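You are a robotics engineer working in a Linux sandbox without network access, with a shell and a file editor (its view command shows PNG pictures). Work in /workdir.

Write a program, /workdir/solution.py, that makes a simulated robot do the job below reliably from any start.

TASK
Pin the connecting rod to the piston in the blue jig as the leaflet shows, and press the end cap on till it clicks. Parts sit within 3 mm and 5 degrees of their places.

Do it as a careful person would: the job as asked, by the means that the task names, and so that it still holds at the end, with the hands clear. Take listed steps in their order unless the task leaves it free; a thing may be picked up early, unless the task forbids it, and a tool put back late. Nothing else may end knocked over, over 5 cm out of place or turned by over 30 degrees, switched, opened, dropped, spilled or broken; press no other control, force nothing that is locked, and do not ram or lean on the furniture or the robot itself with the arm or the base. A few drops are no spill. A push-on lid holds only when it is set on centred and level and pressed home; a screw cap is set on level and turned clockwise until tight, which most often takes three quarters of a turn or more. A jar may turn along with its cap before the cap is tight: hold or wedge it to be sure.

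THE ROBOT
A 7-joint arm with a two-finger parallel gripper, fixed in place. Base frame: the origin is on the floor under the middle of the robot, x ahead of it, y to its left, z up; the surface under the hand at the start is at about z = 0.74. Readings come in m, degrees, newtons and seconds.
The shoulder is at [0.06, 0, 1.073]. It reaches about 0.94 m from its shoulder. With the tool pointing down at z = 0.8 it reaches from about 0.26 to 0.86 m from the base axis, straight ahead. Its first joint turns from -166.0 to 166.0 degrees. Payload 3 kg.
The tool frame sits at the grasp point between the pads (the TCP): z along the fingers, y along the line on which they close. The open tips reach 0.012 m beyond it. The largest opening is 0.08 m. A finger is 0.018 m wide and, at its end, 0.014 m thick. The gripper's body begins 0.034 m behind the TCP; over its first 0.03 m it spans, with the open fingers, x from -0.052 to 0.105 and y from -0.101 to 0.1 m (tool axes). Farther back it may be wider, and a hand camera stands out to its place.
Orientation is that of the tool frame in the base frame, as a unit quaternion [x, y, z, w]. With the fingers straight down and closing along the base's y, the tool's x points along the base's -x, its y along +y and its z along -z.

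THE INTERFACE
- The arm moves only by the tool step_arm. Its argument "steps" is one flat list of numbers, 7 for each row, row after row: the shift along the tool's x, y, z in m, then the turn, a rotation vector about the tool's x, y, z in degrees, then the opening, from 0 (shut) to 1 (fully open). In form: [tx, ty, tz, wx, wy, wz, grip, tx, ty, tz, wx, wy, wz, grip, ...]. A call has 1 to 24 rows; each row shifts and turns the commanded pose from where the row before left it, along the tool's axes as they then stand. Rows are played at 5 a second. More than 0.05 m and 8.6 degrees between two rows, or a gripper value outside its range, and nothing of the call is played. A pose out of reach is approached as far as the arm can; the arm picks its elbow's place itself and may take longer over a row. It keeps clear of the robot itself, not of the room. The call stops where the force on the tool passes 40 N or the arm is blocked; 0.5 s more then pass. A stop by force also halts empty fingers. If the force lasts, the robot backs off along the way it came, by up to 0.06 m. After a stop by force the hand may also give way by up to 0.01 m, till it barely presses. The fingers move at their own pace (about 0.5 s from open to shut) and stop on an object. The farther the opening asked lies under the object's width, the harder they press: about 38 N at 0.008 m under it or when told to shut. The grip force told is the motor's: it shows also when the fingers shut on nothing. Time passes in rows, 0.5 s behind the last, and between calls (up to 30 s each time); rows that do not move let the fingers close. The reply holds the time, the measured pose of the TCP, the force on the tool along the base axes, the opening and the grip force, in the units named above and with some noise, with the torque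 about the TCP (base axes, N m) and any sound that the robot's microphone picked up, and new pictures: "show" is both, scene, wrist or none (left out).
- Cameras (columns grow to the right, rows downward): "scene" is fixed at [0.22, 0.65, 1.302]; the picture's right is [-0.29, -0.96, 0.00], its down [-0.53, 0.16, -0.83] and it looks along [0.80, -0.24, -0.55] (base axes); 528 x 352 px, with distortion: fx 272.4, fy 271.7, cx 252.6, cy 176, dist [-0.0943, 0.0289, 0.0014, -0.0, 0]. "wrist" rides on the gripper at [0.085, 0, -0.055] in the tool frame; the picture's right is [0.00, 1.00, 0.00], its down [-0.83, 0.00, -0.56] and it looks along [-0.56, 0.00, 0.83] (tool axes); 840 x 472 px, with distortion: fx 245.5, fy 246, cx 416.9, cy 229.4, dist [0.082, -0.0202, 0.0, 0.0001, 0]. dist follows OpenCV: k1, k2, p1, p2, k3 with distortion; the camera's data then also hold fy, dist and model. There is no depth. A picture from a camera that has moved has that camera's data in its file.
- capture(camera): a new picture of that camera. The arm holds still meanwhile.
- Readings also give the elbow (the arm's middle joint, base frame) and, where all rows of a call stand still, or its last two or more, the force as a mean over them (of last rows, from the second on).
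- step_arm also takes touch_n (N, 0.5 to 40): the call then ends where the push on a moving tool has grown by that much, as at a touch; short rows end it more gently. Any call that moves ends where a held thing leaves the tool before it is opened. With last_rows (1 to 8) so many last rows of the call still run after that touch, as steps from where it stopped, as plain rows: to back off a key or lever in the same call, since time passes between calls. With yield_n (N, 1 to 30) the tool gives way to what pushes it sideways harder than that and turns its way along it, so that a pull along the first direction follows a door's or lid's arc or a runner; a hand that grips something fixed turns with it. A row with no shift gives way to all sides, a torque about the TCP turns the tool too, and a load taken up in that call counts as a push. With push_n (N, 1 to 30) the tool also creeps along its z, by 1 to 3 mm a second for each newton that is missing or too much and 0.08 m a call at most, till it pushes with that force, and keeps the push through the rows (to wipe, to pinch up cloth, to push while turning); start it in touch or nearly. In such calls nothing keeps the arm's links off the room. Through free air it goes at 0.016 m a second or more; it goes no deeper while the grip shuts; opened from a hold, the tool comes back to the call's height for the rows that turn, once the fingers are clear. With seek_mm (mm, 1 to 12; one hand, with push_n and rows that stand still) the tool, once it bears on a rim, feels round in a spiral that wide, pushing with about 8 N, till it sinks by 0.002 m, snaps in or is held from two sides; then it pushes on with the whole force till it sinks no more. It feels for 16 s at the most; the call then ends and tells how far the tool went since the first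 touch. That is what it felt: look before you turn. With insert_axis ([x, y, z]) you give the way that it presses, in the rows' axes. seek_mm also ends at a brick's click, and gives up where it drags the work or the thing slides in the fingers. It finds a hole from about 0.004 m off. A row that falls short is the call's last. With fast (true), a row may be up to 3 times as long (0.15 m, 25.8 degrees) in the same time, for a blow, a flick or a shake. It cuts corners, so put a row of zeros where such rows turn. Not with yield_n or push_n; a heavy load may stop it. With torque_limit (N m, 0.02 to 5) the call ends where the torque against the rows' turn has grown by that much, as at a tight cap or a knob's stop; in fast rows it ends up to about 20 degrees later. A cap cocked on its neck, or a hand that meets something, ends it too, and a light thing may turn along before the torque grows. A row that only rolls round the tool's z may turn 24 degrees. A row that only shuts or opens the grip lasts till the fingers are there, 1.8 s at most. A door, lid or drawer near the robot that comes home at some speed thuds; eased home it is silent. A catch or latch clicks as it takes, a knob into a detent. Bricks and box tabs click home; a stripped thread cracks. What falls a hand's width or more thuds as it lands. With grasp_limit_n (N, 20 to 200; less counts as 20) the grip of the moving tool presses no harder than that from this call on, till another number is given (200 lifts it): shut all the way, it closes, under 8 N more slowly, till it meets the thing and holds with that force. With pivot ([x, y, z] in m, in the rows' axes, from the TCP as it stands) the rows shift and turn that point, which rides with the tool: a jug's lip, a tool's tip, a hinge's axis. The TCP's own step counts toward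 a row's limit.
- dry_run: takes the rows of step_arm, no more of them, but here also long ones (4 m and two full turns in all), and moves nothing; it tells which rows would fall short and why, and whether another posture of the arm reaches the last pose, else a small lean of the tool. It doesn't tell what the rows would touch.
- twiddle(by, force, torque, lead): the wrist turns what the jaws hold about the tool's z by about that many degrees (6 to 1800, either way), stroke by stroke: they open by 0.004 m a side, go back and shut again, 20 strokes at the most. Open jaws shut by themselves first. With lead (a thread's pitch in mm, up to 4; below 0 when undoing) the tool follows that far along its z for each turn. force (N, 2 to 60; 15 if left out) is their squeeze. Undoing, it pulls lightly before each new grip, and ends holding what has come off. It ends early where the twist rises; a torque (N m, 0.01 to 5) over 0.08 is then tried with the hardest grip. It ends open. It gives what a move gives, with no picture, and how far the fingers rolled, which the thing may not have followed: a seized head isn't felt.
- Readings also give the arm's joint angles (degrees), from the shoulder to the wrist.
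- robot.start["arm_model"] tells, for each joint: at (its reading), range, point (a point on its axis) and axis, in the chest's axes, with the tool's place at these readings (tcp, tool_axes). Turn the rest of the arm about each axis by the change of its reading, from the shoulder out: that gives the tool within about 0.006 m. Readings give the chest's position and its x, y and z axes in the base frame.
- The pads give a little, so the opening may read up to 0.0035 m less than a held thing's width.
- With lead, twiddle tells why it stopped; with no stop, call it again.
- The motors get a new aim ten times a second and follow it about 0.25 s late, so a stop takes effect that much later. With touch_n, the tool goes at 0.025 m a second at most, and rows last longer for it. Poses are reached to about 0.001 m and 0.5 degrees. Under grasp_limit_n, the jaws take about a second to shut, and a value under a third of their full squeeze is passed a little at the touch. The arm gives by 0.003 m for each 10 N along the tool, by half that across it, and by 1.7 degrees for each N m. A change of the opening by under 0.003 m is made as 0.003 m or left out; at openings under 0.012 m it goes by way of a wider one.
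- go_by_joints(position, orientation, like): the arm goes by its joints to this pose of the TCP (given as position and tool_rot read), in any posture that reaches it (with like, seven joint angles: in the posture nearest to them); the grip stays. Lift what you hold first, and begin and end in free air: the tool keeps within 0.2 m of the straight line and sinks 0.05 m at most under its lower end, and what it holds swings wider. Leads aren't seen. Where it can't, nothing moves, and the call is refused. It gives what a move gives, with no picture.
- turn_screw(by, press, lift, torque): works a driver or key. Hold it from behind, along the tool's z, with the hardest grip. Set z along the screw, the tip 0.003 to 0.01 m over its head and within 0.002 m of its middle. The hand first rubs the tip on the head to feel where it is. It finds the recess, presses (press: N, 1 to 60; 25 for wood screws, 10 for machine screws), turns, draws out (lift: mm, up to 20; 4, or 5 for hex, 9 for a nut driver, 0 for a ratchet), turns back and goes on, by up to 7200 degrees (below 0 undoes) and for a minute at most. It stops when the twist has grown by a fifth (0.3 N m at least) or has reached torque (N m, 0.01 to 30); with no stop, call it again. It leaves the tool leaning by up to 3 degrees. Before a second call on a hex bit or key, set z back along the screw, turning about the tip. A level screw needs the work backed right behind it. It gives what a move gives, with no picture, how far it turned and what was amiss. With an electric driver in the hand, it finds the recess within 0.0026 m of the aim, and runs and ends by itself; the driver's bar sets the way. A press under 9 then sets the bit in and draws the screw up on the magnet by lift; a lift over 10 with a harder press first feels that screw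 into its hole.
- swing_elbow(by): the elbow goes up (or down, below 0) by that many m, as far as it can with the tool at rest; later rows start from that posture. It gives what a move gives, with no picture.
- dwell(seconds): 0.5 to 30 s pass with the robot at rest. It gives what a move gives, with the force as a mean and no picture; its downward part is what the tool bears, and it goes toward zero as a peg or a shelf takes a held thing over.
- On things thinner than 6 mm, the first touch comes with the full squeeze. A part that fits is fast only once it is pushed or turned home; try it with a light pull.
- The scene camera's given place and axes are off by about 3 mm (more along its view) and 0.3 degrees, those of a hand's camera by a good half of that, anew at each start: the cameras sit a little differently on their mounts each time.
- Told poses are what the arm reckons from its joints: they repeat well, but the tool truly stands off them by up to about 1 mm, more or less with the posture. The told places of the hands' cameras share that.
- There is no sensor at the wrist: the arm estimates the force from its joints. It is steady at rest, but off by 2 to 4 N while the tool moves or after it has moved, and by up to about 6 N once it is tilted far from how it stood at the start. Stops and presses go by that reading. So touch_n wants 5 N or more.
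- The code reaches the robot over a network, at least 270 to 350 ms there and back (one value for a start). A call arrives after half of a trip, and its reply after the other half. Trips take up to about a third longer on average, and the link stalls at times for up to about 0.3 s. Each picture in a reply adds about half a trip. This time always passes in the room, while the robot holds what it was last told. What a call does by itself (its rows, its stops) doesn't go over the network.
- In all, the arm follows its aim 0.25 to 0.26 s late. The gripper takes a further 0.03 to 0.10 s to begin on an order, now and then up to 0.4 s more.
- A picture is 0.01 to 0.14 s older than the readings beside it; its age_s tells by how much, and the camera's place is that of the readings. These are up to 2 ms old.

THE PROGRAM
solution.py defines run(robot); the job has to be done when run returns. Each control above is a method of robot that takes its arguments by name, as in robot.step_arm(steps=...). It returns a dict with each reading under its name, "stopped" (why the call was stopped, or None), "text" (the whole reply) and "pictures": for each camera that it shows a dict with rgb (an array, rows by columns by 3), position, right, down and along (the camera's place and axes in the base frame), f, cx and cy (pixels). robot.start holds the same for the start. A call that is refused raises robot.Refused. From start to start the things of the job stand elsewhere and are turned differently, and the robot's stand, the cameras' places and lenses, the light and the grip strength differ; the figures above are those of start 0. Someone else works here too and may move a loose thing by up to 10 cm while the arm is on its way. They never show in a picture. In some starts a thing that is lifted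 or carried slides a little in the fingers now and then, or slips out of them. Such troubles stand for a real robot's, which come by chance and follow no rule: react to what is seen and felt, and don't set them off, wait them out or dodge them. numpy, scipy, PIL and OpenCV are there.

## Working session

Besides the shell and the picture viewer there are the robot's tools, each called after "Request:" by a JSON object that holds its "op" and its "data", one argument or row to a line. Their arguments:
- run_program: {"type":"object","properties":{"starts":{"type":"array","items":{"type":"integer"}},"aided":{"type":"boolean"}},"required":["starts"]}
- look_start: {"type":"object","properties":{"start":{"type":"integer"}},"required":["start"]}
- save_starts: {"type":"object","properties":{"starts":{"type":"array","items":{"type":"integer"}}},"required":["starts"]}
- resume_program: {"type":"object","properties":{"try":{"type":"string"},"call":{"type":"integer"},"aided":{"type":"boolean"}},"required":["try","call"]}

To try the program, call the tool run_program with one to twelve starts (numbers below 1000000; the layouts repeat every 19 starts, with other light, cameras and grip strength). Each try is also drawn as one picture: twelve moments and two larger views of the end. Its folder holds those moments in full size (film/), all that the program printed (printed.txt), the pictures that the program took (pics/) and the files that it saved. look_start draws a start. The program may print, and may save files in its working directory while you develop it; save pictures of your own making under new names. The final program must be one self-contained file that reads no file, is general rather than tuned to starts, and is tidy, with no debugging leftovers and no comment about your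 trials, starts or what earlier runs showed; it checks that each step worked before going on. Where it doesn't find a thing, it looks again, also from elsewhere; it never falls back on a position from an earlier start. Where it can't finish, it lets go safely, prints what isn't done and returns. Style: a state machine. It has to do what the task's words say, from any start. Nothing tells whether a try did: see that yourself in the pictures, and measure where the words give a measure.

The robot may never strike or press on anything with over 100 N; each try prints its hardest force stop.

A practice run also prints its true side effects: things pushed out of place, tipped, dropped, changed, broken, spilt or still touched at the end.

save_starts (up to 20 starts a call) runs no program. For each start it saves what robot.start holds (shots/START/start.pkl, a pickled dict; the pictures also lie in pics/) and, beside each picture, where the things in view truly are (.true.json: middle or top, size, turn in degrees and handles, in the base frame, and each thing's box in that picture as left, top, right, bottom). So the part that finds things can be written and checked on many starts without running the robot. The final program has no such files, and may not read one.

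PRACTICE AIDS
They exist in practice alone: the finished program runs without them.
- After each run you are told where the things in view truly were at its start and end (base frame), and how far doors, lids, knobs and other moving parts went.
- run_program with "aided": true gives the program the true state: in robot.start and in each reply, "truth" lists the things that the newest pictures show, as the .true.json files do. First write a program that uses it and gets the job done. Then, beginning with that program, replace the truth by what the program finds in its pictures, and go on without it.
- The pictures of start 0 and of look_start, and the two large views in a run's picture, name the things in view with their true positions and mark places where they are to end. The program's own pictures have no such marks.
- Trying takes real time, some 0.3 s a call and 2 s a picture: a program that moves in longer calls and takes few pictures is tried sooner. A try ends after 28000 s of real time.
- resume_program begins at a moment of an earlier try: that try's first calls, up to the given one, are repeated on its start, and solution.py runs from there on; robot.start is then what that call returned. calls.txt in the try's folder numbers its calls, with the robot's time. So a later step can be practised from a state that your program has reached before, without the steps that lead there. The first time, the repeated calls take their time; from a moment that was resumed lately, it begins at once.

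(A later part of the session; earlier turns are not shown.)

```bash
cd /workdir && ls && wc -l src/*.py && cat build.sh && cat src/45_plan.py
```

```text
__pycache__
build.sh
dev
pics
runs
shots
solution.py
src
start0
  205 src/10_geometry.py
   73 src/20_models.py
  231 src/30_vision.py
  341 src/35_find.py
  302 src/40_motion.py
  245 src/45_plan.py
  479 src/50_job.py
 1876 total
#!/bin/bash
# build.sh -> final ; build.sh dev [extra] -> with hooks
cd /workdir
cat src/[1-5]*.py > solution.py
if [ "$1" = dev ]; then
  { echo; echo "EXTRA = r'''"; [ -n "$2" ] && cat dev/extra_$2.py; echo "'''"; cat dev/debug.py; } >> solution.py
fi
python -m py_compile solution.py
# ---------------------------------------------------------------- choosing grips

SEATS = {'piston': shift_mm(47.7, 0, 40.1), 'rod': shift_mm(-40, 0, 39.8)}
ROD_STROKE_MM = 39
FLAT_MM = 21.1
ENTERED_MM = {'pin': 17.0, 'cap': 2.0}
NO_OPENING = 0.0, np.inf

Grip = collections.namedtuple('Grip', 'tool width cost')
Move = collections.namedtuple('Move', 'grip opening goal into_jig')
Shove = collections.namedtuple('Shove', 'tool thrust shift')


def holds(name, place):
    """Where the pads may take a part: point and closing line, width, reach of the tips below it, and a cost."""
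    x, y, z = place[:3, :3].T
    fan = [turn(Z, yaw)[:3, 0] for yaw in range(0, 180, 15)]
    if name == 'piston':
        roll = np.degrees(np.arcsin(abs(y[2])))
        for reach, cost in ((9, 0), (7, 4), (5, 10)):
            if roll < 8:
                yield (5, 0, 0), y, 54, reach, cost
            elif abs(x[2]) < 0.8:
                yield (5 if roll < 35 else 21, 0, 0), level(np.cross(x, Z)), 54, reach, cost
            if abs(z[2]) < 0.15:
                yield (3, 0, 0), z, 2 * FLAT_MM, reach, cost + 10
        if abs(x[2]) < 0.3:
            up = unit(place[2, :3] * (0, 1, 1))
            yield 5 * X + (min(27, FLAT_MM / max(abs(up[2]), 0.1)) - 2) * up, x, 52, 9, 15
    elif name == 'rod' and abs(z[2]) > 0.7:
        for along in (35, 29, 41):
            yield (along, 0, 0), level(y), 20 - 0.1 * along, -0.5, 4 * abs(along - 35)
        for yaw in range(-45, 46, 15):
            yield (0, 0, 0), level(turn(Z, yaw)[:3, :3] @ y), 39.6, 1.3, 100 + abs(yaw) / 2
    elif name == 'rod':
        yield (30, 0, 0), level(z), 10, 8, 0
    elif name == 'pin' and abs(z[2]) > 0.9:
        for line in fan:
            yield (0, 0, 17.75 * np.sign(z[2])), line, 14, 13, 0
    elif name == 'pin':
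        for along, reach in itertools.product((-14, -11, -6, 0, 6, 11, 14), (5.5, 3)):
            yield (0, 0, along), level(np.cross(z, Z)), 14, reach, abs(along) + 5 * (5.5 - reach)
        yield (0, 0, 0), level(z), 35.5, 5.5, 30
    elif abs(z[2]) > 0.95:
        for line in fan:
            yield (0, 0, 2.1), line, 19, 3.2 if z[2] > 0 else 2.2, 0
    else:
        for reach in (3.5, 5.5, 7.5):
            yield (0, 0, 2.1), level(np.cross(z, Z)), 19, reach, 0
        yield (0, 0, 0.6), level(z), np.ptp(apply(place, CAP.vertices) @ level(z)) / MM, 3.5, 60


def grips(name, place):
    """Tool poses that take a part where it is."""
    for point_mm, line, width_mm, reach_mm, cost in holds(name, place):
        point = apply(place, np.array(point_mm) * MM)
        asides_mm = (0, -2.5, 2.5, -5, 5) if name in ('pin', 'cap') else (0,)
        for across, lean, aside in itertools.product((line, -line), range(-52, 37, 4), asides_mm):
            tool = tool_pose(point, heading(across) - 90, lean)
            tool = pose(point, (swing(tool[:3, 1], across) @ tool)[:3, :3])
            tool = tool @ shift_mm(aside, 0, -3 if name != 'pin' else 0)
            lowest = apply(tool, np.array([(-9, 0, 12), (9, 0, 12)]) * MM)[:, 2].min()
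            tool = moved(tool, (point[2] - reach_mm * MM - lowest) * Z)
            on_pad = apply(inverse(tool), point) / MM
            margin_mm = min(9 - abs(on_pad[0]), 12 - on_pad[2], 3) if name in ('pin', 'cap') else 3
            if margin_mm > 1:
                yield Grip(tool, width_mm * MM, cost + abs(lean) + 3 * abs(aside) + 15 * (3 - margin_mm))


def aimed(attitude, hold, position, yaw):
    """A part's pose with this attitude, turned about the upright so that the hand that holds it has this yaw."""
    return pose(position) @ turn(Z, yaw - tool_yaw(attitude @ inverse(hold))) @ attitude


def stood_up(place, axis, line, tilts):
    """The attitudes, with costs, after a turn about a level line that leaves an axis of a part so far off upright."""
    first = turn(line, np.degrees(np.arctan2(np.cross(axis, Z) @ line, axis[2])))
    upright = swing(first[:3, :3] @ axis, Z) @ first @ pose(rotation=place[:3, :3])
    return [(turn(line, signed) @ upright, 4 * (tilt - tilts[0])) for tilt in tilts for signed in {tilt, -tilt}]


def way_stations(name, place, line):
    """Attitudes to set a part down in when no grip serves for the jig, the most useful group first."""
    x, _, z = place[:3, :3].T
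    if name == 'piston':
        groups = [[(PISTON_LYING @ turn(Y, pitch), 4 * abs(pitch)) for pitch in (0, 5, -5)],
                  stood_up(place, x, line, (0, 5)) if abs(x[2]) < 0.9 else []]
    elif name == 'rod':
        groups = [[(turn(X, roll + flip), abs(roll)) for roll in (0, 20, -20) for flip in (0, 180)], []]
    elif name == 'pin':
        groups = [stood_up(place, z, line, (0, 4, 8)) + stood_up(place, -z, line, (0, 4, 8)), []]
    else:
        groups = [stood_up(place, z, line, (0, 10, 20, 30)),
                  stood_up(place, z, line, (90, 94, 98, 102, 106)) if z[2] < -0.4 else []]
    return groups + [[(pose(rotation=place[:3, :3]), 0)]]


class Planner:
    """Finds a grip that serves both where a part lies and where it is to go."""

    def __init__(self, arm, bench):
        self.arm, self.bench = arm, bench
        self.slack, self.openings, self.shoves = 0, {}, []

    def seat(self, name):
        if name in SEATS:
            return self.bench.places['jig'] @ SEATS[name]
        return self.bench.places['piston'] @ shift_mm(z=FLAT_MM - (22.25 if name == 'pin' else 0))

    def jig_goals(self, name, place, grip):
        """Poses in the jig at which the hand is to let the part go, each with a cost."""
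        hold, seat = inverse(grip.tool) @ place, self.seat(name)
        if name == 'piston':
            yield seat, 0
        elif name == 'rod':
            if abs(place[2, 2]) > 0.7:
                yield seat @ turn(X, 0 if place[2, 2] > 0 else 180), 0 if hold[0, 0] > 0 else 60
        elif abs(place[2, 2]) > 0.95 and 26 < angle_between(grip.tool[:3, :3] @ CAMERA_IN_TOOL[:3, 3], Z) < 75:
            mouth = apply(self.bench.places['piston'], (0, 0, FLAT_MM * MM))
            height = (17.75 if name == 'pin' else 4.4) - ENTERED_MM[name]
            for end, (yaw, cost) in itertools.product((1, -1) if name == 'pin' else (1,), ((0, 0), (180, 25))):
                attitude = swing(end * place[:3, 2], Z) @ pose(rotation=place[:3, :3])
                yield aimed(attitude, hold, mouth + height * MM * Z, heading(seat[:3, 0]) + yaw), cost

    def bench_goals(self, name, place, group, spots, grip):
        """Poses on the bench at which the hand can let the part go, each with a cost."""
        hold = inverse(grip.tool) @ place
        for attitude, cost in way_stations(name, place, level(grip.tool[:3, 1]))[group]:
            rest = resting(SHAPES[name], attitude)
            rest = moved(rest, -apply(rest, SHAPES[name].middle) * (1, 1, 0))
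            if apply(rest @ inverse(hold), gripper_shape(round(grip.width / MM)).vertices)[:, 2].min() > 0.7 * MM:
                for spot, yaw in itertools.product(spots, (90, 45, 135, 0, -60)):
                    yield aimed(rest, hold, spot, self.arm.bearing(spot) + yaw), cost + abs(yaw - 90) / 3

    def fits(self, tool, opening, skip=(), rise_mm=45):
        """The room that the hand has at a pose and on the way down to it; below zero if it cannot go there."""
        if not all(self.arm.can_reach(raised(tool, height), self.slack) for height in (0, rise_mm)):
            return -1.0
        least = 0.03
        for height in (0, 0.3 * rise_mm, 0.65 * rise_mm, rise_mm):
            if least > 0:
                least = min(least, self.bench.hand_room(raised(tool, height), opening, skip, self.slack))
        return least

    def takes(self, place, grip, goals):
        """For each goal that suits a grip: the cost, the grip, the goal and the tool's pose there."""
        for goal, cost in goals:
            tool = goal @ inverse(place) @ grip.tool
            if tool_lean(tool) < 66 and abs(tool[2, 1]) < 0.35:
                turning = abs(self.arm.wrist_turn(tool) - self.arm.wrist_turn(grip.tool))
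                yield grip.cost + cost + 1.5 * tool_lean(tool) + turning / 20, grip, goal, tool

    def best_move(self, name, takes, into_jig):
        best, least, refusals = None, np.inf, 0
        for cost, grip, goal, tool in sorted(takes, key=lambda take: take[0]):
            if cost > least or refusals > 12:
                break
            if id(grip) not in self.openings:
                self.openings[id(grip)] = self.opening_for(grip)
            opening, pinch = self.openings[id(grip)]
            cost += pinch + self.arm.strain(grip.tool) + self.arm.strain(tool)
            if cost < least and self.fits(tool, grip.width + 8 * MM, (name,)) > 0.7 * MM:
                if self.arm.rehearse([raised(grip.tool, 45), grip.tool, raised(grip.tool, 80), raised(tool, 50), tool]):
                    best, least = Move(grip, opening, goal, into_jig), cost
                else:
                    refusals += 1
        return best

    def opening_for(self, grip):
        """The opening that leaves most room on both sides of the fingers, and what its tightness costs."""
        best = NO_OPENING
        for play_mm, cost in ((22, 0), (14, 8), (8, 25)):
            opening = min(FULL_OPENING, grip.width + play_mm * MM)
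            room_mm = self.fits(grip.tool, opening) / MM if cost < best[1] else 0
            if room_mm > 1.2:
                best = min(best, (opening, cost + 15 * max(0.0, 3 - room_mm)), key=lambda item: item[1])
        return best

    def free_spots(self, name, place, views):
        """Empty green places between the robot and the jig, the roomiest first."""
        found = []
        for x, y in itertools.product((-0.15, -0.19), np.arange(-0.24, 0.25, 0.04)):
            spot = self.bench.below(apply(self.bench.facing, (x, y, 0)))
            patch = grid(pose(spot), 0.06, 0.06, 0.01)
            green = max(view.colour(view.project(patch), GREEN).mean() for view in views)
            apart = self.bench.apart(spot[None], name)[0]
            if green > 0.6 and apart > 0.07 and np.linalg.norm((spot - self.arm.shoulder)[:2]) > 0.36:
                found.append((min(apart, 0.14) - 0.1 * np.linalg.norm(spot - place[:3, 3]), spot))
        return [spot for _, spot in sorted(found, key=lambda item: -item[0])[:2]]

    def plan(self, name, views):
        """The best move into the jig, else to a way station; narrower margins come last. None if there is none."""
        place = self.bench.places[name]
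        spots = self.free_spots(name, place, views)
        aims = [functools.partial(self.jig_goals, name, place)]
        aims += [functools.partial(self.bench_goals, name, place, group, spots) for group in range(3)]
        for slack in (0, 1):
            self.slack, self.openings = slack, {}
            usable = [grip for grip in grips(name, place)
                      if self.bench.headroom(gripper_shape(80), grip.tool) > 0 and self.arm.can_reach(grip.tool, slack)]
            for goals_of in aims:
                takes = [take for grip in usable for take in self.takes(place, grip, goals_of(grip))]
                move = self.best_move(name, takes, goals_of is aims[0])
                if move:
                    return move
                usable = [grip for grip in usable if self.openings.get(id(grip)) != NO_OPENING]
        return None

    def parking(self, name, load, views):
        """A way station for a part as the hand now holds it; None if there is none."""
        grip, spots = Grip(self.arm.tool, self.arm.width, 0), self.free_spots(name, load, views)
        for group in range(3):
            takes = self.takes(load, grip, self.bench_goals(name, load, group, spots, grip))
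            for _, _, goal, tool in sorted(takes, key=lambda take: take[0] + self.arm.strain(take[3])):
                if self.fits(tool, grip.width + 8 * MM) > 0.7 * MM:
                    return goal
        return None

    def shove_options(self, name, point, lines):
        """Pushes from behind and drags on top along the free lines, each with a cost; the best lead to open bench."""
        lifted, open_bench = raised(self.bench.places[name], 3), apply(self.bench.facing, (-0.17, 0, 0))
        for line in lines:
            if min(self.bench.room(SHAPES[name], moved(lifted, mm * MM * line), (name,), 0) for mm in (15, 45)) > -MM:
                thrusts = [(line, 0)] if line[2] > 0.1 else [(line, 0), (-Z, 15)]
                for (thrust, cost), yaw, lean, aside in itertools.product(
                        thrusts, range(0, 360, 45), (0, 20, 35), (0, -6, 6)):
                    tool = tool_pose(point + aside * MM * np.cross(Z, line), heading(line) + yaw, lean)
                    cost += lean + 2 * abs(aside) + 10 * (yaw % 90 > 0) + self.arm.strain(tool)
                    yield cost + np.linalg.norm(point + 0.03 * line - open_bench) / MM, tool, thrust, line

    def shove(self, name, point, lines):
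        """The best way, not yet tried, to move a part with the shut fingertips; None if there is none."""
        place, fingers = self.bench.places[name], gripper_shape(0)
        for _, tool, thrust, line in sorted(self.shove_options(name, point, lines), key=lambda option: option[0]):
            tool = moved(tool, (point[2] - apply(tool, fingers.vertices)[:, 2].min()) * Z)
            while SHAPES[name].nearest(apply(inverse(place) @ tool, fingers.probes)) < 3 * MM:
                tool = moved(tool, -MM * thrust)
            tried = any(gap(tool, old.tool) < 8 * MM and line @ old.shift > 0.025 for old in self.shoves)
            stroke = (moved(tool, mm * MM * line + 4 * MM * thrust) for mm in (0, 15, 30))
            if not tried and self.fits(tool, 0) > MM and all(self.fits(step, 0, (name,)) > MM for step in stroke):
                self.shoves.append(Shove(tool, thrust, 0.03 * line))
                return self.shoves[-1]
        return None
```

```bash
cd /workdir && cat src/50_job.py
```

```text
# ---------------------------------------------------------------- the job

BENCH_HEIGHT = 0.74
PARTS = ('piston', 'rod', 'pin', 'cap')
STEPS = {'piston': 'the piston laid in the jig', 'rod': 'the rod slid into the piston',
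         'pin': 'the pin dropped through both', 'cap': 'the end cap pressed home'}
FIXTURES = {'nest': shift_mm(228.3), 'socket': shift_mm(-197.7, 35.2)}
PATIENCE = 40
EMPTY = 5 * MM


class Job:
    """Each state is a method that does one step, checks it and returns the next state."""

    def __init__(self, robot):
        self.robot = robot
        self.arm = Arm(robot)
        self.bench = Bench(BENCH_HEIGHT)
        self.places = self.bench.places
        self.hand = Hand(self.arm, self.bench)
        self.planner = Planner(self.arm, self.bench)
        self.done = 0
        self.overview, self.leads = [], {}
        self.handled, self.misses = set(), []
        self.move, self.shove, self.origin, self.first_hold = None, None, None, None
        self.visits = collections.Counter()

    @property
    def part(self):
        return PARTS[self.done]

    @property
    def mouth(self):
        return self.places['piston'] @ shift_mm(z=FLAT_MM)

    def run(self):
        state = self.find_jig
        while state:
            state = self.step(state)

    def step(self, state):
        self.visits[state, self.done] += 1
        if self.visits[state, self.done] > PATIENCE:
            return self.finish
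        try:
            return state()
        except (Trouble, self.robot.Refused, ValueError, LookupError) as trouble:
            print(f'{state.__name__}: {trouble}')
            return self.recover

    def rounds(self, state):
        """How often a state has run before during the present step."""
        return max(0, self.visits[state, self.done] - 1)

    # ---- getting to know the bench

    def face(self, jig):
        outward = heading(jig[:3, 3])
        self.bench.facing = pose(jig[:3, 3]) @ turn(Z, outward + wrap(2 * (heading(jig[:3, 1]) - outward)) / 2)

    def lookout(self, eye, yaw=0.0, lean=0.0):
        return camera_pose(apply(self.bench.facing, eye), heading(self.bench.facing[:3, 0]) + yaw, lean)

    def find_jig(self):
        pictures, rounds = self.robot.start['pictures'], self.rounds(self.find_jig)
        views = [View(pictures['scene']), View(pictures['wrist'], self.robot.start['grip_width'])]
        if rounds:
            bearing = self.arm.bearing(views[1].eye) + 30 * (rounds // 2) * (-1) ** rounds
            self.bench.facing = turn(Z, wrap(bearing)) @ pose((0.6, 0, self.bench.height))
            views = list(filter(None, [self.hand.look_from(self.lookout((x, 0, 0.36)) for x in (-0.2, -0.15))]))
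        for rough in jig_candidates(views, self.bench.height) if views else ():
            self.face(rough)
            view = self.hand.look_from(self.lookout((x, 0, 0.24)) for x in (-0.12, -0.18, -0.06))
            jig, quality = fit_jig([view], rough) if view else (None, 0)
            if quality > 0.4:
                self.places['jig'] = jig
                self.face(jig)
                return self.survey
        return self.find_jig

    def survey(self):
        self.hand.untwist()
        wide, low = [(0, 0), (0.1, 0.04), (-0.08, 0.06)][self.rounds(self.survey) % 3]
        near = [[self.lookout((-0.2, side * (0.2 + wide), 0.28 - low), 0, lean) for lean in (-15, -8, 0)]
                for side in (-1, 0, 1)]
        far = [[self.lookout((x, side * (0.22 + wide), 0.26 - low)) for x in np.arange(0.02, -0.2, -0.03)]
               for side in (1, 0, -1)]
        self.overview = list(filter(None, map(self.hand.look_from, near + far)))
        if 'leaflet' not in self.places and self.overview:
            leaflet, merit = find_leaflet(self.overview, self.bench.facing)
            if merit > 0.5:
                self.places['leaflet'] = leaflet
        close = [[self.lookout(np.subtract(eye, (back, 0, 0)), yaw, lean * (1 - back / 0.1))
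                  for back in (0, 0.02, 0.04, 0.06, 0.08)]
                 for eye, yaw, lean in (((0, 0.09, 0.17), -85, 0), ((-0.14, 0, 0.15), 0, 22),
                                        ((-0.03, 0, 0.19), 0, -25), ((0, -0.09, 0.17), 90, 0))]
        self.overview += filter(None, map(self.hand.look_from, close))
        if len(self.overview) < 4:
            raise Trouble('the bench cannot be looked over')
        return self.find_parts if 'nest' in self.places else self.calibrate_camera

    def calibrate_camera(self):
        jig, mount, quality = calibrate(self.overview, self.places['jig'])
        if quality < 0.4:
            raise Trouble('the views of the jig do not agree')
        self.places['jig'], self.bench.height, self.arm.mount = jig, jig[2, 3], mount
        for name, offset in FIXTURES.items():
            self.places[name] = fit(self.overview, SHAPES[name], jig @ offset, RESTING, (8, 5, 3, 2))[0]
        return self.find_parts

    def find_parts(self):
        loose = [name for name in ('piston', 'rod', 'cap', 'pin') if name in PARTS[self.done:]]
        for name in loose:
            self.places.pop(name, None)
        for name in loose:
            fallen = name == self.part and (name in self.handled or self.rounds(self.find_parts) > 1)
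            self.leads[name] = leads(self.overview, name, self.bench, fallen)
            self.follow_lead(name)
        return self.locate

    def follow_lead(self, name):
        self.places.pop(name, None)
        if self.leads[name]:
            self.places[name] = self.leads[name].pop(0).place

    # ---- taking a part

    def middle(self, name):
        return apply(self.places[name], SHAPES[name].middle)

    def credible(self, sightings):
        """The sightings that are good enough, but for those at which there was twice nothing to take."""
        least = 0.55 if self.rounds(self.survey) < 2 else 0.4
        return [item for item in sightings
                if item.merit > least and sum(gap(item.place, miss) < 5 * MM for miss in self.misses) < 2]

    def locate(self):
        name = self.part
        if name not in self.places:
            return self.survey
        expected, views = self.places[name], self.hand.look_round(self.middle(name))
        found = self.credible(recognise_again(views, name, expected, self.bench))
        if views and not found:
            nearby = leads(views, name, self.bench)[:1]
            found = self.credible(nearby)
            self.leads[name] += [lead for lead in nearby if gap(lead.place, expected) > 0.01]
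        if not found:
            self.follow_lead(name)
            return self.locate
        place = max(found, key=lambda item: item.score).place
        if name == 'piston' and place[:3, 2] @ expected[:3, 2] < 0:
            place = place @ turn(X, 180)
        self.places[name], self.leads[name] = place, []
        if np.linalg.norm(self.middle(name) - apply(expected, SHAPES[name].middle)) > 0.025:
            return self.locate
        return self.find_circlip if name == 'piston' else self.choose_grip

    def wrong_side_up(self):
        """Whether the circlip is on the piston's z side, as far as a look into the bore can tell."""
        place, evidence = self.places['piston'], 0.0
        sides = [(sign, place @ turn(X, 90 - 90 * sign)) for sign in (1, -1) if sign * place[2, 2] > -0.2]
        looks = ((sign, side, view) for sign, side in sides for view in self.hand.look_into(side @ shift_mm(z=FLAT_MM)))
        for sign, side, view in itertools.islice(looks, 4):
            evidence += sign * circlip_sign(view, fit([view], PISTON, side, freedom(1, 1))[0])
            if abs(evidence) > 0.4:
                break
        return evidence > 0

    def find_circlip(self):
        if self.wrong_side_up():
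            self.places['piston'] = self.places['piston'] @ turn(X, 180)
        return self.choose_grip

    def choose_grip(self):
        """A rod on its edge is tipped over first; a part that offers no grip is pushed to where it may offer one."""
        name, place = self.part, self.places[self.part]
        on_edge = name == 'rod' and abs(place[2, 2]) < 0.5 and place[2, 3] < self.bench.height + 23 * MM
        if on_edge and self.rounds(self.nudge) < 3:
            lines = unit(level(np.outer((1, -1), place[:3, 2])) + 0.45 * Z)
            self.shove = self.planner.shove(name, place[:3, 3] + 18 * MM * Z, lines)
            if self.shove:
                return self.nudge
        self.move = self.planner.plan(name, self.overview)
        if self.move:
            return self.pick
        lines = [(turn(Z, yaw) @ self.places['jig'])[:3, 0] for yaw in range(0, 360, 30)]
        self.shove = self.planner.shove(name, self.middle(name), lines)
        if self.shove is None:
            self.misses.append(place)
            raise Trouble(f'there is no room to grip the {name}')
        return self.nudge

    def nudge(self):
        self.handled.add(self.part)
        self.arm.grip(0)
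        self.hand.travel(raised(self.shove.tool, 45))
        if not self.arm.descend(self.shove.tool):
            raise Trouble(f'the fingers met something beside the {self.part}')
        if self.arm.feel(7 * MM * self.shove.thrust, 6, 1 * MM):
            self.arm.follow([moved(self.arm.aim, 1.5 * MM * self.shove.thrust)])
        self.arm.feel(self.shove.shift, 15)
        self.places[self.part] = moved(self.places[self.part], 0.9 * self.shove.shift)
        self.arm.follow([moved(self.arm.aim, -3 * MM * self.shove.thrust), raised(self.arm.aim, 45)], 0.01)
        self.arm.grip(FULL_OPENING)
        return self.check_last

    def pick(self):
        name, grip, expected = self.part, self.move.grip, self.places[self.part]
        shape, others = SHAPES[name], self.bench.others(name)
        self.hand.travel(raised(grip.tool, 45))
        self.arm.grip(self.move.opening)
        above = self.arm.look()
        place, _, _, merit = sight([above], name, expected, freedom((2, 2, 0.3), 1), self.bench)
        if merit < 0.35 or gap(place, expected) > 5 * MM:
            return self.locate
        self.handled.add(name)
        if not self.arm.descend(moved(grip.tool, (place - expected)[:3, 3])):
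            raise Trouble(f'the fingers met something on the way to the {name}')
        beside = self.arm.look()
        self.origin = fit([above, beside], shape, place, freedom(1, 1), others=others)[0]
        self.arm.grip(0)
        if self.arm.width < EMPTY:
            self.misses.append(expected)
        if abs(self.arm.width - grip.width + 1.5 * MM) > 3.5 * MM:
            raise Trouble(f'the fingers did not close on the {name}')
        hold = inverse(beside.tool) @ self.origin
        hold[1, 3] += (apply(inverse(grip.tool) @ expected, shape.middle) - apply(hold, shape.middle))[1]
        self.hand.load, self.hand.hold, self.first_hold = name, hold, hold
        del self.places[name]
        return self.lift

    def lift(self):
        name = self.part
        off_seat = (inverse(self.places['jig'] @ SEATS['rod']) @ self.origin)[:3, 3] / MM
        if name == 'rod' and abs(off_seat[1]) < 10 and -ROD_STROKE_MM < off_seat[0] < 10:
            out = -(ROD_STROKE_MM + off_seat[0]) * MM * self.places['jig'][:3, 0]
            self.origin = moved(self.origin, out)
            self.arm.follow([moved(self.arm.aim, out)], 4 * MM)
        self.arm.follow([raised(self.arm.aim, 35)], 0.01)
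        self.measure_load()
        if not self.move.into_jig:
            return self.set_aside
        return {'piston': self.lay_piston, 'rod': self.lay_rod, 'pin': self.insert_pin, 'cap': self.set_cap}[name]

    # ---- handling what the hand holds

    @property
    def load(self):
        return self.arm.tool @ self.hand.hold

    def holding_at(self, place):
        return place @ inverse(self.hand.hold)

    def check_grip(self):
        if self.arm.width < EMPTY:
            raise Trouble(f'the {self.hand.load} has slipped out')

    def measure_load(self):
        """Finds how the part sits in the fingers; returns the picture and how well it shows that."""
        self.check_grip()
        view = self.arm.look()
        hold, quality = measure_held(view, self.hand.load, [self.first_hold, self.hand.hold])
        if quality > 0.35 and (self.hand.load in ('piston', 'rod') or self.move.into_jig):
            self.hand.hold = hold
        return view, quality

    def well_held(self, tool):
        """Whether the load is still near where it was gripped, and the hand can take the pose that it calls for."""
        return (gap(self.hand.hold, self.first_hold) < 0.012 and turn_gap(self.hand.hold, self.first_hold) < 28
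                and self.bench.hand_room(tool, self.arm.width, slack=1) > -2 * MM and self.arm.can_reach(tool, 1))

    def bring(self, base, goal, height_mm, within_mm):
        """Brings the load over a goal that lies on another thing, measuring both in the same picture.

        Each correction comes down from above, since joint friction would swallow a small side step.
        """
        relative, name = inverse(self.places[base]) @ goal, self.hand.load
        self.hand.travel(self.holding_at(raised(goal, height_mm + 12)))
        for attempt in range(8):
            view, quality = self.measure_load()
            load = view.tool @ self.hand.hold
            goal = fit([view], SHAPES[base], self.places[base], freedom((1, 1, 0.3), 0.2), (3, 2, 1.5),
                       self.bench.others(base) + [(SHAPES[name], load)])[0] @ relative
            if quality < 0.35 or not self.well_held(self.holding_at(goal)):
                raise Trouble(f'the {name} sits too badly in the fingers')
            wanted, slack = raised(goal, height_mm), 1 + 0.25 * max(0, attempt - 2)
            if (np.linalg.norm((wanted - load)[:2, 3]) < slack * within_mm * MM and gap(wanted, load) < 2 * MM
                    and turn_gap(wanted, load) < slack * 0.7):
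                return goal
            miss = inverse(view.tool) @ self.holding_at(wanted)
            aim = self.arm.aim @ twist((1 if attempt < 2 else 0.7) * np.r_[miss[:3, 3], rotation_vector(miss)])
            if not self.arm.play(self.arm.path([raised(aim, 6), aim], 4 * MM), touch_n=12):
                raise Trouble(f'the {name} met something or slipped out')
        raise Trouble(f'the {name} cannot be lined up')

    def feed(self, goal, direction, beyond_mm, touch_n):
        """Moves the load along a line to its goal, past passing friction; returns the mm that it fell short."""
        def left_mm():
            return direction @ (goal - self.load)[:3, 3] / MM

        lefts = [left_mm()]
        while len(lefts) < 3 or lefts[-1] < lefts[-3] - 1:
            touched = self.arm.feel((lefts[-1] + beyond_mm) * MM * direction, touch_n, 2 * MM)
            self.check_grip()
            lefts.append(left_mm())
            if not touched or lefts[-1] < 1.2:
                break
        return lefts[-1]

    def let_go(self):
        self.places[self.hand.load], self.hand.load = self.load, None
        self.arm.grip(self.arm.width + 9 * MM)
        self.arm.follow([raised(self.arm.aim, 45)], 0.01)
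        self.arm.grip(FULL_OPENING)

    def set_aside(self):
        self.hand.travel(self.holding_at(raised(self.move.goal, 25)))
        self.measure_load()
        self.hand.travel(self.holding_at(raised(self.move.goal, 20)))
        self.feed(self.move.goal, -Z, 4, 6)
        self.let_go()
        return self.check_last

    # ---- the steps of the leaflet

    def lay_piston(self):
        seat = self.bring('jig', self.move.goal, 20, 0.5)
        self.feed(seat, -Z, 2, 7)
        self.let_go()
        return self.check_piston

    def lay_rod(self):
        start = self.bring('jig', self.move.goal @ shift_mm(-ROD_STROKE_MM), 7, 0.5)
        if self.feed(start, -Z, 1, 6) > 3:
            raise Trouble('the rod does not come down between the rails')
        return self.slide_rod

    def slide_rod(self):
        """The rod is let settle on the slide and taken anew 4 mm over the rails, so that the tips pass the dowels."""
        rod = self.load
        self.arm.grip(max(self.arm.width + 4 * MM, 0.03))
        self.arm.feel(-16 * MM * Z, 8, 1.5 * MM)
        self.arm.follow([raised(self.arm.aim, 4)])
        self.arm.grip(0)
        self.hand.hold = inverse(self.arm.tool) @ rod
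        self.check_grip()
        self.feed(self.move.goal, self.move.goal[:3, 0], 2, 12)
        self.let_go()
        return self.check_rod

    def insert_pin(self):
        goal = self.bring('piston', self.move.goal, ENTERED_MM['pin'] + 2.5, 0.4)
        short = self.feed(goal, -Z, 3, 9)
        if short > ENTERED_MM['pin'] - 3:
            self.arm.seek_hole(8, 4)
            short = (self.load - goal)[2, 3] / MM
        if short > 2.5:
            raise Trouble('the pin does not go in')
        self.let_go()
        return self.check_pin

    def set_cap(self):
        goal = self.bring('piston', self.move.goal, ENTERED_MM['cap'] + 2.5, 0.5)
        self.arm.sounds.clear()
        self.feed(goal, -Z, 0.7, 6)
        self.let_go()
        return self.check_cap

    def press(self, top_mm, end_mm, force_n):
        """Presses down over the bore with the shut fingertips; heights count from the piston's flat."""
        start = apply(self.mouth, (0, 0, (top_mm + 12 + 8) * MM))
        tools = [tool_pose(start, heading(self.mouth[:3, 0]) + yaw) for yaw in (0, 180, 90, -90)]
        self.arm.grip(0)
        self.hand.travel(min(tools, key=lambda tool: not self.arm.can_reach(tool)))
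        self.arm.feel((end_mm - top_mm - 8) * MM * Z, force_n, 1 * MM)
        self.arm.follow([raised(self.arm.aim, 40)], 0.01)
        self.arm.grip(FULL_OPENING)

    def push_pin(self):
        self.press((inverse(self.mouth) @ self.places['pin'])[2, 3] / MM + 17.75, -1, 12)
        return self.check_pin

    def press_cap(self):
        self.press(10, -8, min(36, 25 + 6 * self.rounds(self.press_cap)))
        return self.check_cap

    # ---- checking the steps; a failed check falls back on the one before

    def view_work(self):
        """Close pictures of the cradle, and whether they show the piston in it; if so, it is measured anew."""
        seat = self.planner.seat('piston')
        views = self.hand.look_round(apply(seat, (0, 0, 0.012)))
        if not views:
            raise Trouble('the jig cannot be looked at')
        piston, quality = fit(views, PISTON, seat, freedom(2, 3), others=self.bench.others('piston', 'pin', 'cap'))
        seen = quality > 0.35 and colour_shares(views, 'piston', piston, STEEL)[0] > 0.35
        if seen:
            self.places['piston'] = piston
        return views, seen

    def check_last(self):
        return (self.check_piston, self.check_rod, self.check_rod, self.check_cap)[self.done]

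    def check_piston(self):
        _, seen = self.view_work()
        seat = self.planner.seat('piston')
        seated = seen and gap(seat, self.places['piston']) < 1.8 * MM and turn_gap(seat, self.places['piston']) < 2.5
        self.done = int(seated and (self.done > 0 or not self.wrong_side_up()))
        return self.locate

    def check_rod(self):
        views, _ = self.view_work()
        starts = [self.planner.seat('rod') @ shift_mm(-back) for back in range(0, ROD_STROKE_MM, 4)]
        rod = max((sight(views, 'rod', start, freedom((3, 3, 1), (1, 1, 2)), self.bench) for start in starts),
                  key=lambda item: item.score)
        eye_mm = apply(inverse(self.places['piston']) @ rod.place, (88 * MM, 0, 0)) / MM
        if rod.merit > 0.45:
            self.places['rod'] = rod.place
        self.done = 2 if rod.merit > 0.45 and abs(eye_mm[0]) < 2 and abs(eye_mm[1]) < 2.5 else 1
        return self.locate if self.done == 2 else self.check_piston

    def check_pin(self):
        views, _ = self.view_work()
        height_mm, merit = pin_end(views, self.places['piston'])
        if merit < 0.85:
            self.done = 2
            return self.check_rod
        self.places['pin'] = self.places['piston'] @ shift_mm(z=height_mm - 17.75)
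        if height_mm > FLAT_MM + 1:
            return self.push_pin
        self.done = 3
        return self.locate

    def check_cap(self):
        views, _ = self.view_work()
        cap, quality = best_fit(views, CAP, [raised(self.mouth, mm) for mm in (0, 2, 4)], usual=freedom(2, 5))
        off = (inverse(self.mouth) @ cap)[:3, 3] / MM
        if quality < 0.4 or colour_shares(views, 'cap', cap, BRASS)[0] < 0.5 or np.linalg.norm(off[:2]) > 2.5:
            hides_pin = colour_shares(views, 'cap', self.mouth, BRASS)[0] > 0.1
            return self.locate if hides_pin else self.check_pin
        self.places['cap'] = cap
        clicked = any(word in sound for sound in self.arm.sounds for word in ('snap', 'click'))
        if off[2] > (1.5 if clicked else 0.8) or not (clicked or self.visits[self.press_cap, self.done] > 2):
            return self.press_cap
        self.done = 4
        return self.finish

    # ---- when something has gone wrong, and at the end

    def recover(self):
        """Backs off. A part still in the hand is set down for a new grip; a lost one is sought under the hand."""
        if self.hand.load and self.arm.width < EMPTY:
            rest = resting(SHAPES[self.hand.load], pose(rotation=self.load[:3, :3]))
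            self.places[self.hand.load], self.hand.load = moved(rest, self.bench.below(self.load[:3, 3])), None
        if not self.hand.load:
            self.arm.grip(max(self.arm.width + 9 * MM, self.arm.opening))
        self.arm.follow([raised(self.arm.aim, 35)], 0.01)
        if self.hand.load:
            goal = self.planner.parking(self.hand.load, self.load, self.overview)
            self.move = self.move._replace(goal=self.origin if goal is None else goal)
            return self.set_aside
        self.arm.grip(FULL_OPENING)
        return self.check_last if 'nest' in self.places else self.find_jig

    def finish(self):
        """Lets go of anything still held, takes the hand clear and says what is left."""
        try:
            if self.hand.load:
                self.arm.feel((self.bench.height - self.arm.tool[2, 3]) * Z, 7, 5 * MM)
                self.let_go()
            self.arm.follow([raised(self.arm.aim, 60)], 0.02)
        except (Trouble, self.robot.Refused) as trouble:
            print(f'finish: {trouble}')
        left = ', '.join(STEPS[name] for name in PARTS[self.done:])
        print(f'Not done: {left}.' if left else 'Done: the rod is pinned to the piston and the end cap is home.')


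def run(robot):
    Job(robot).run()
```

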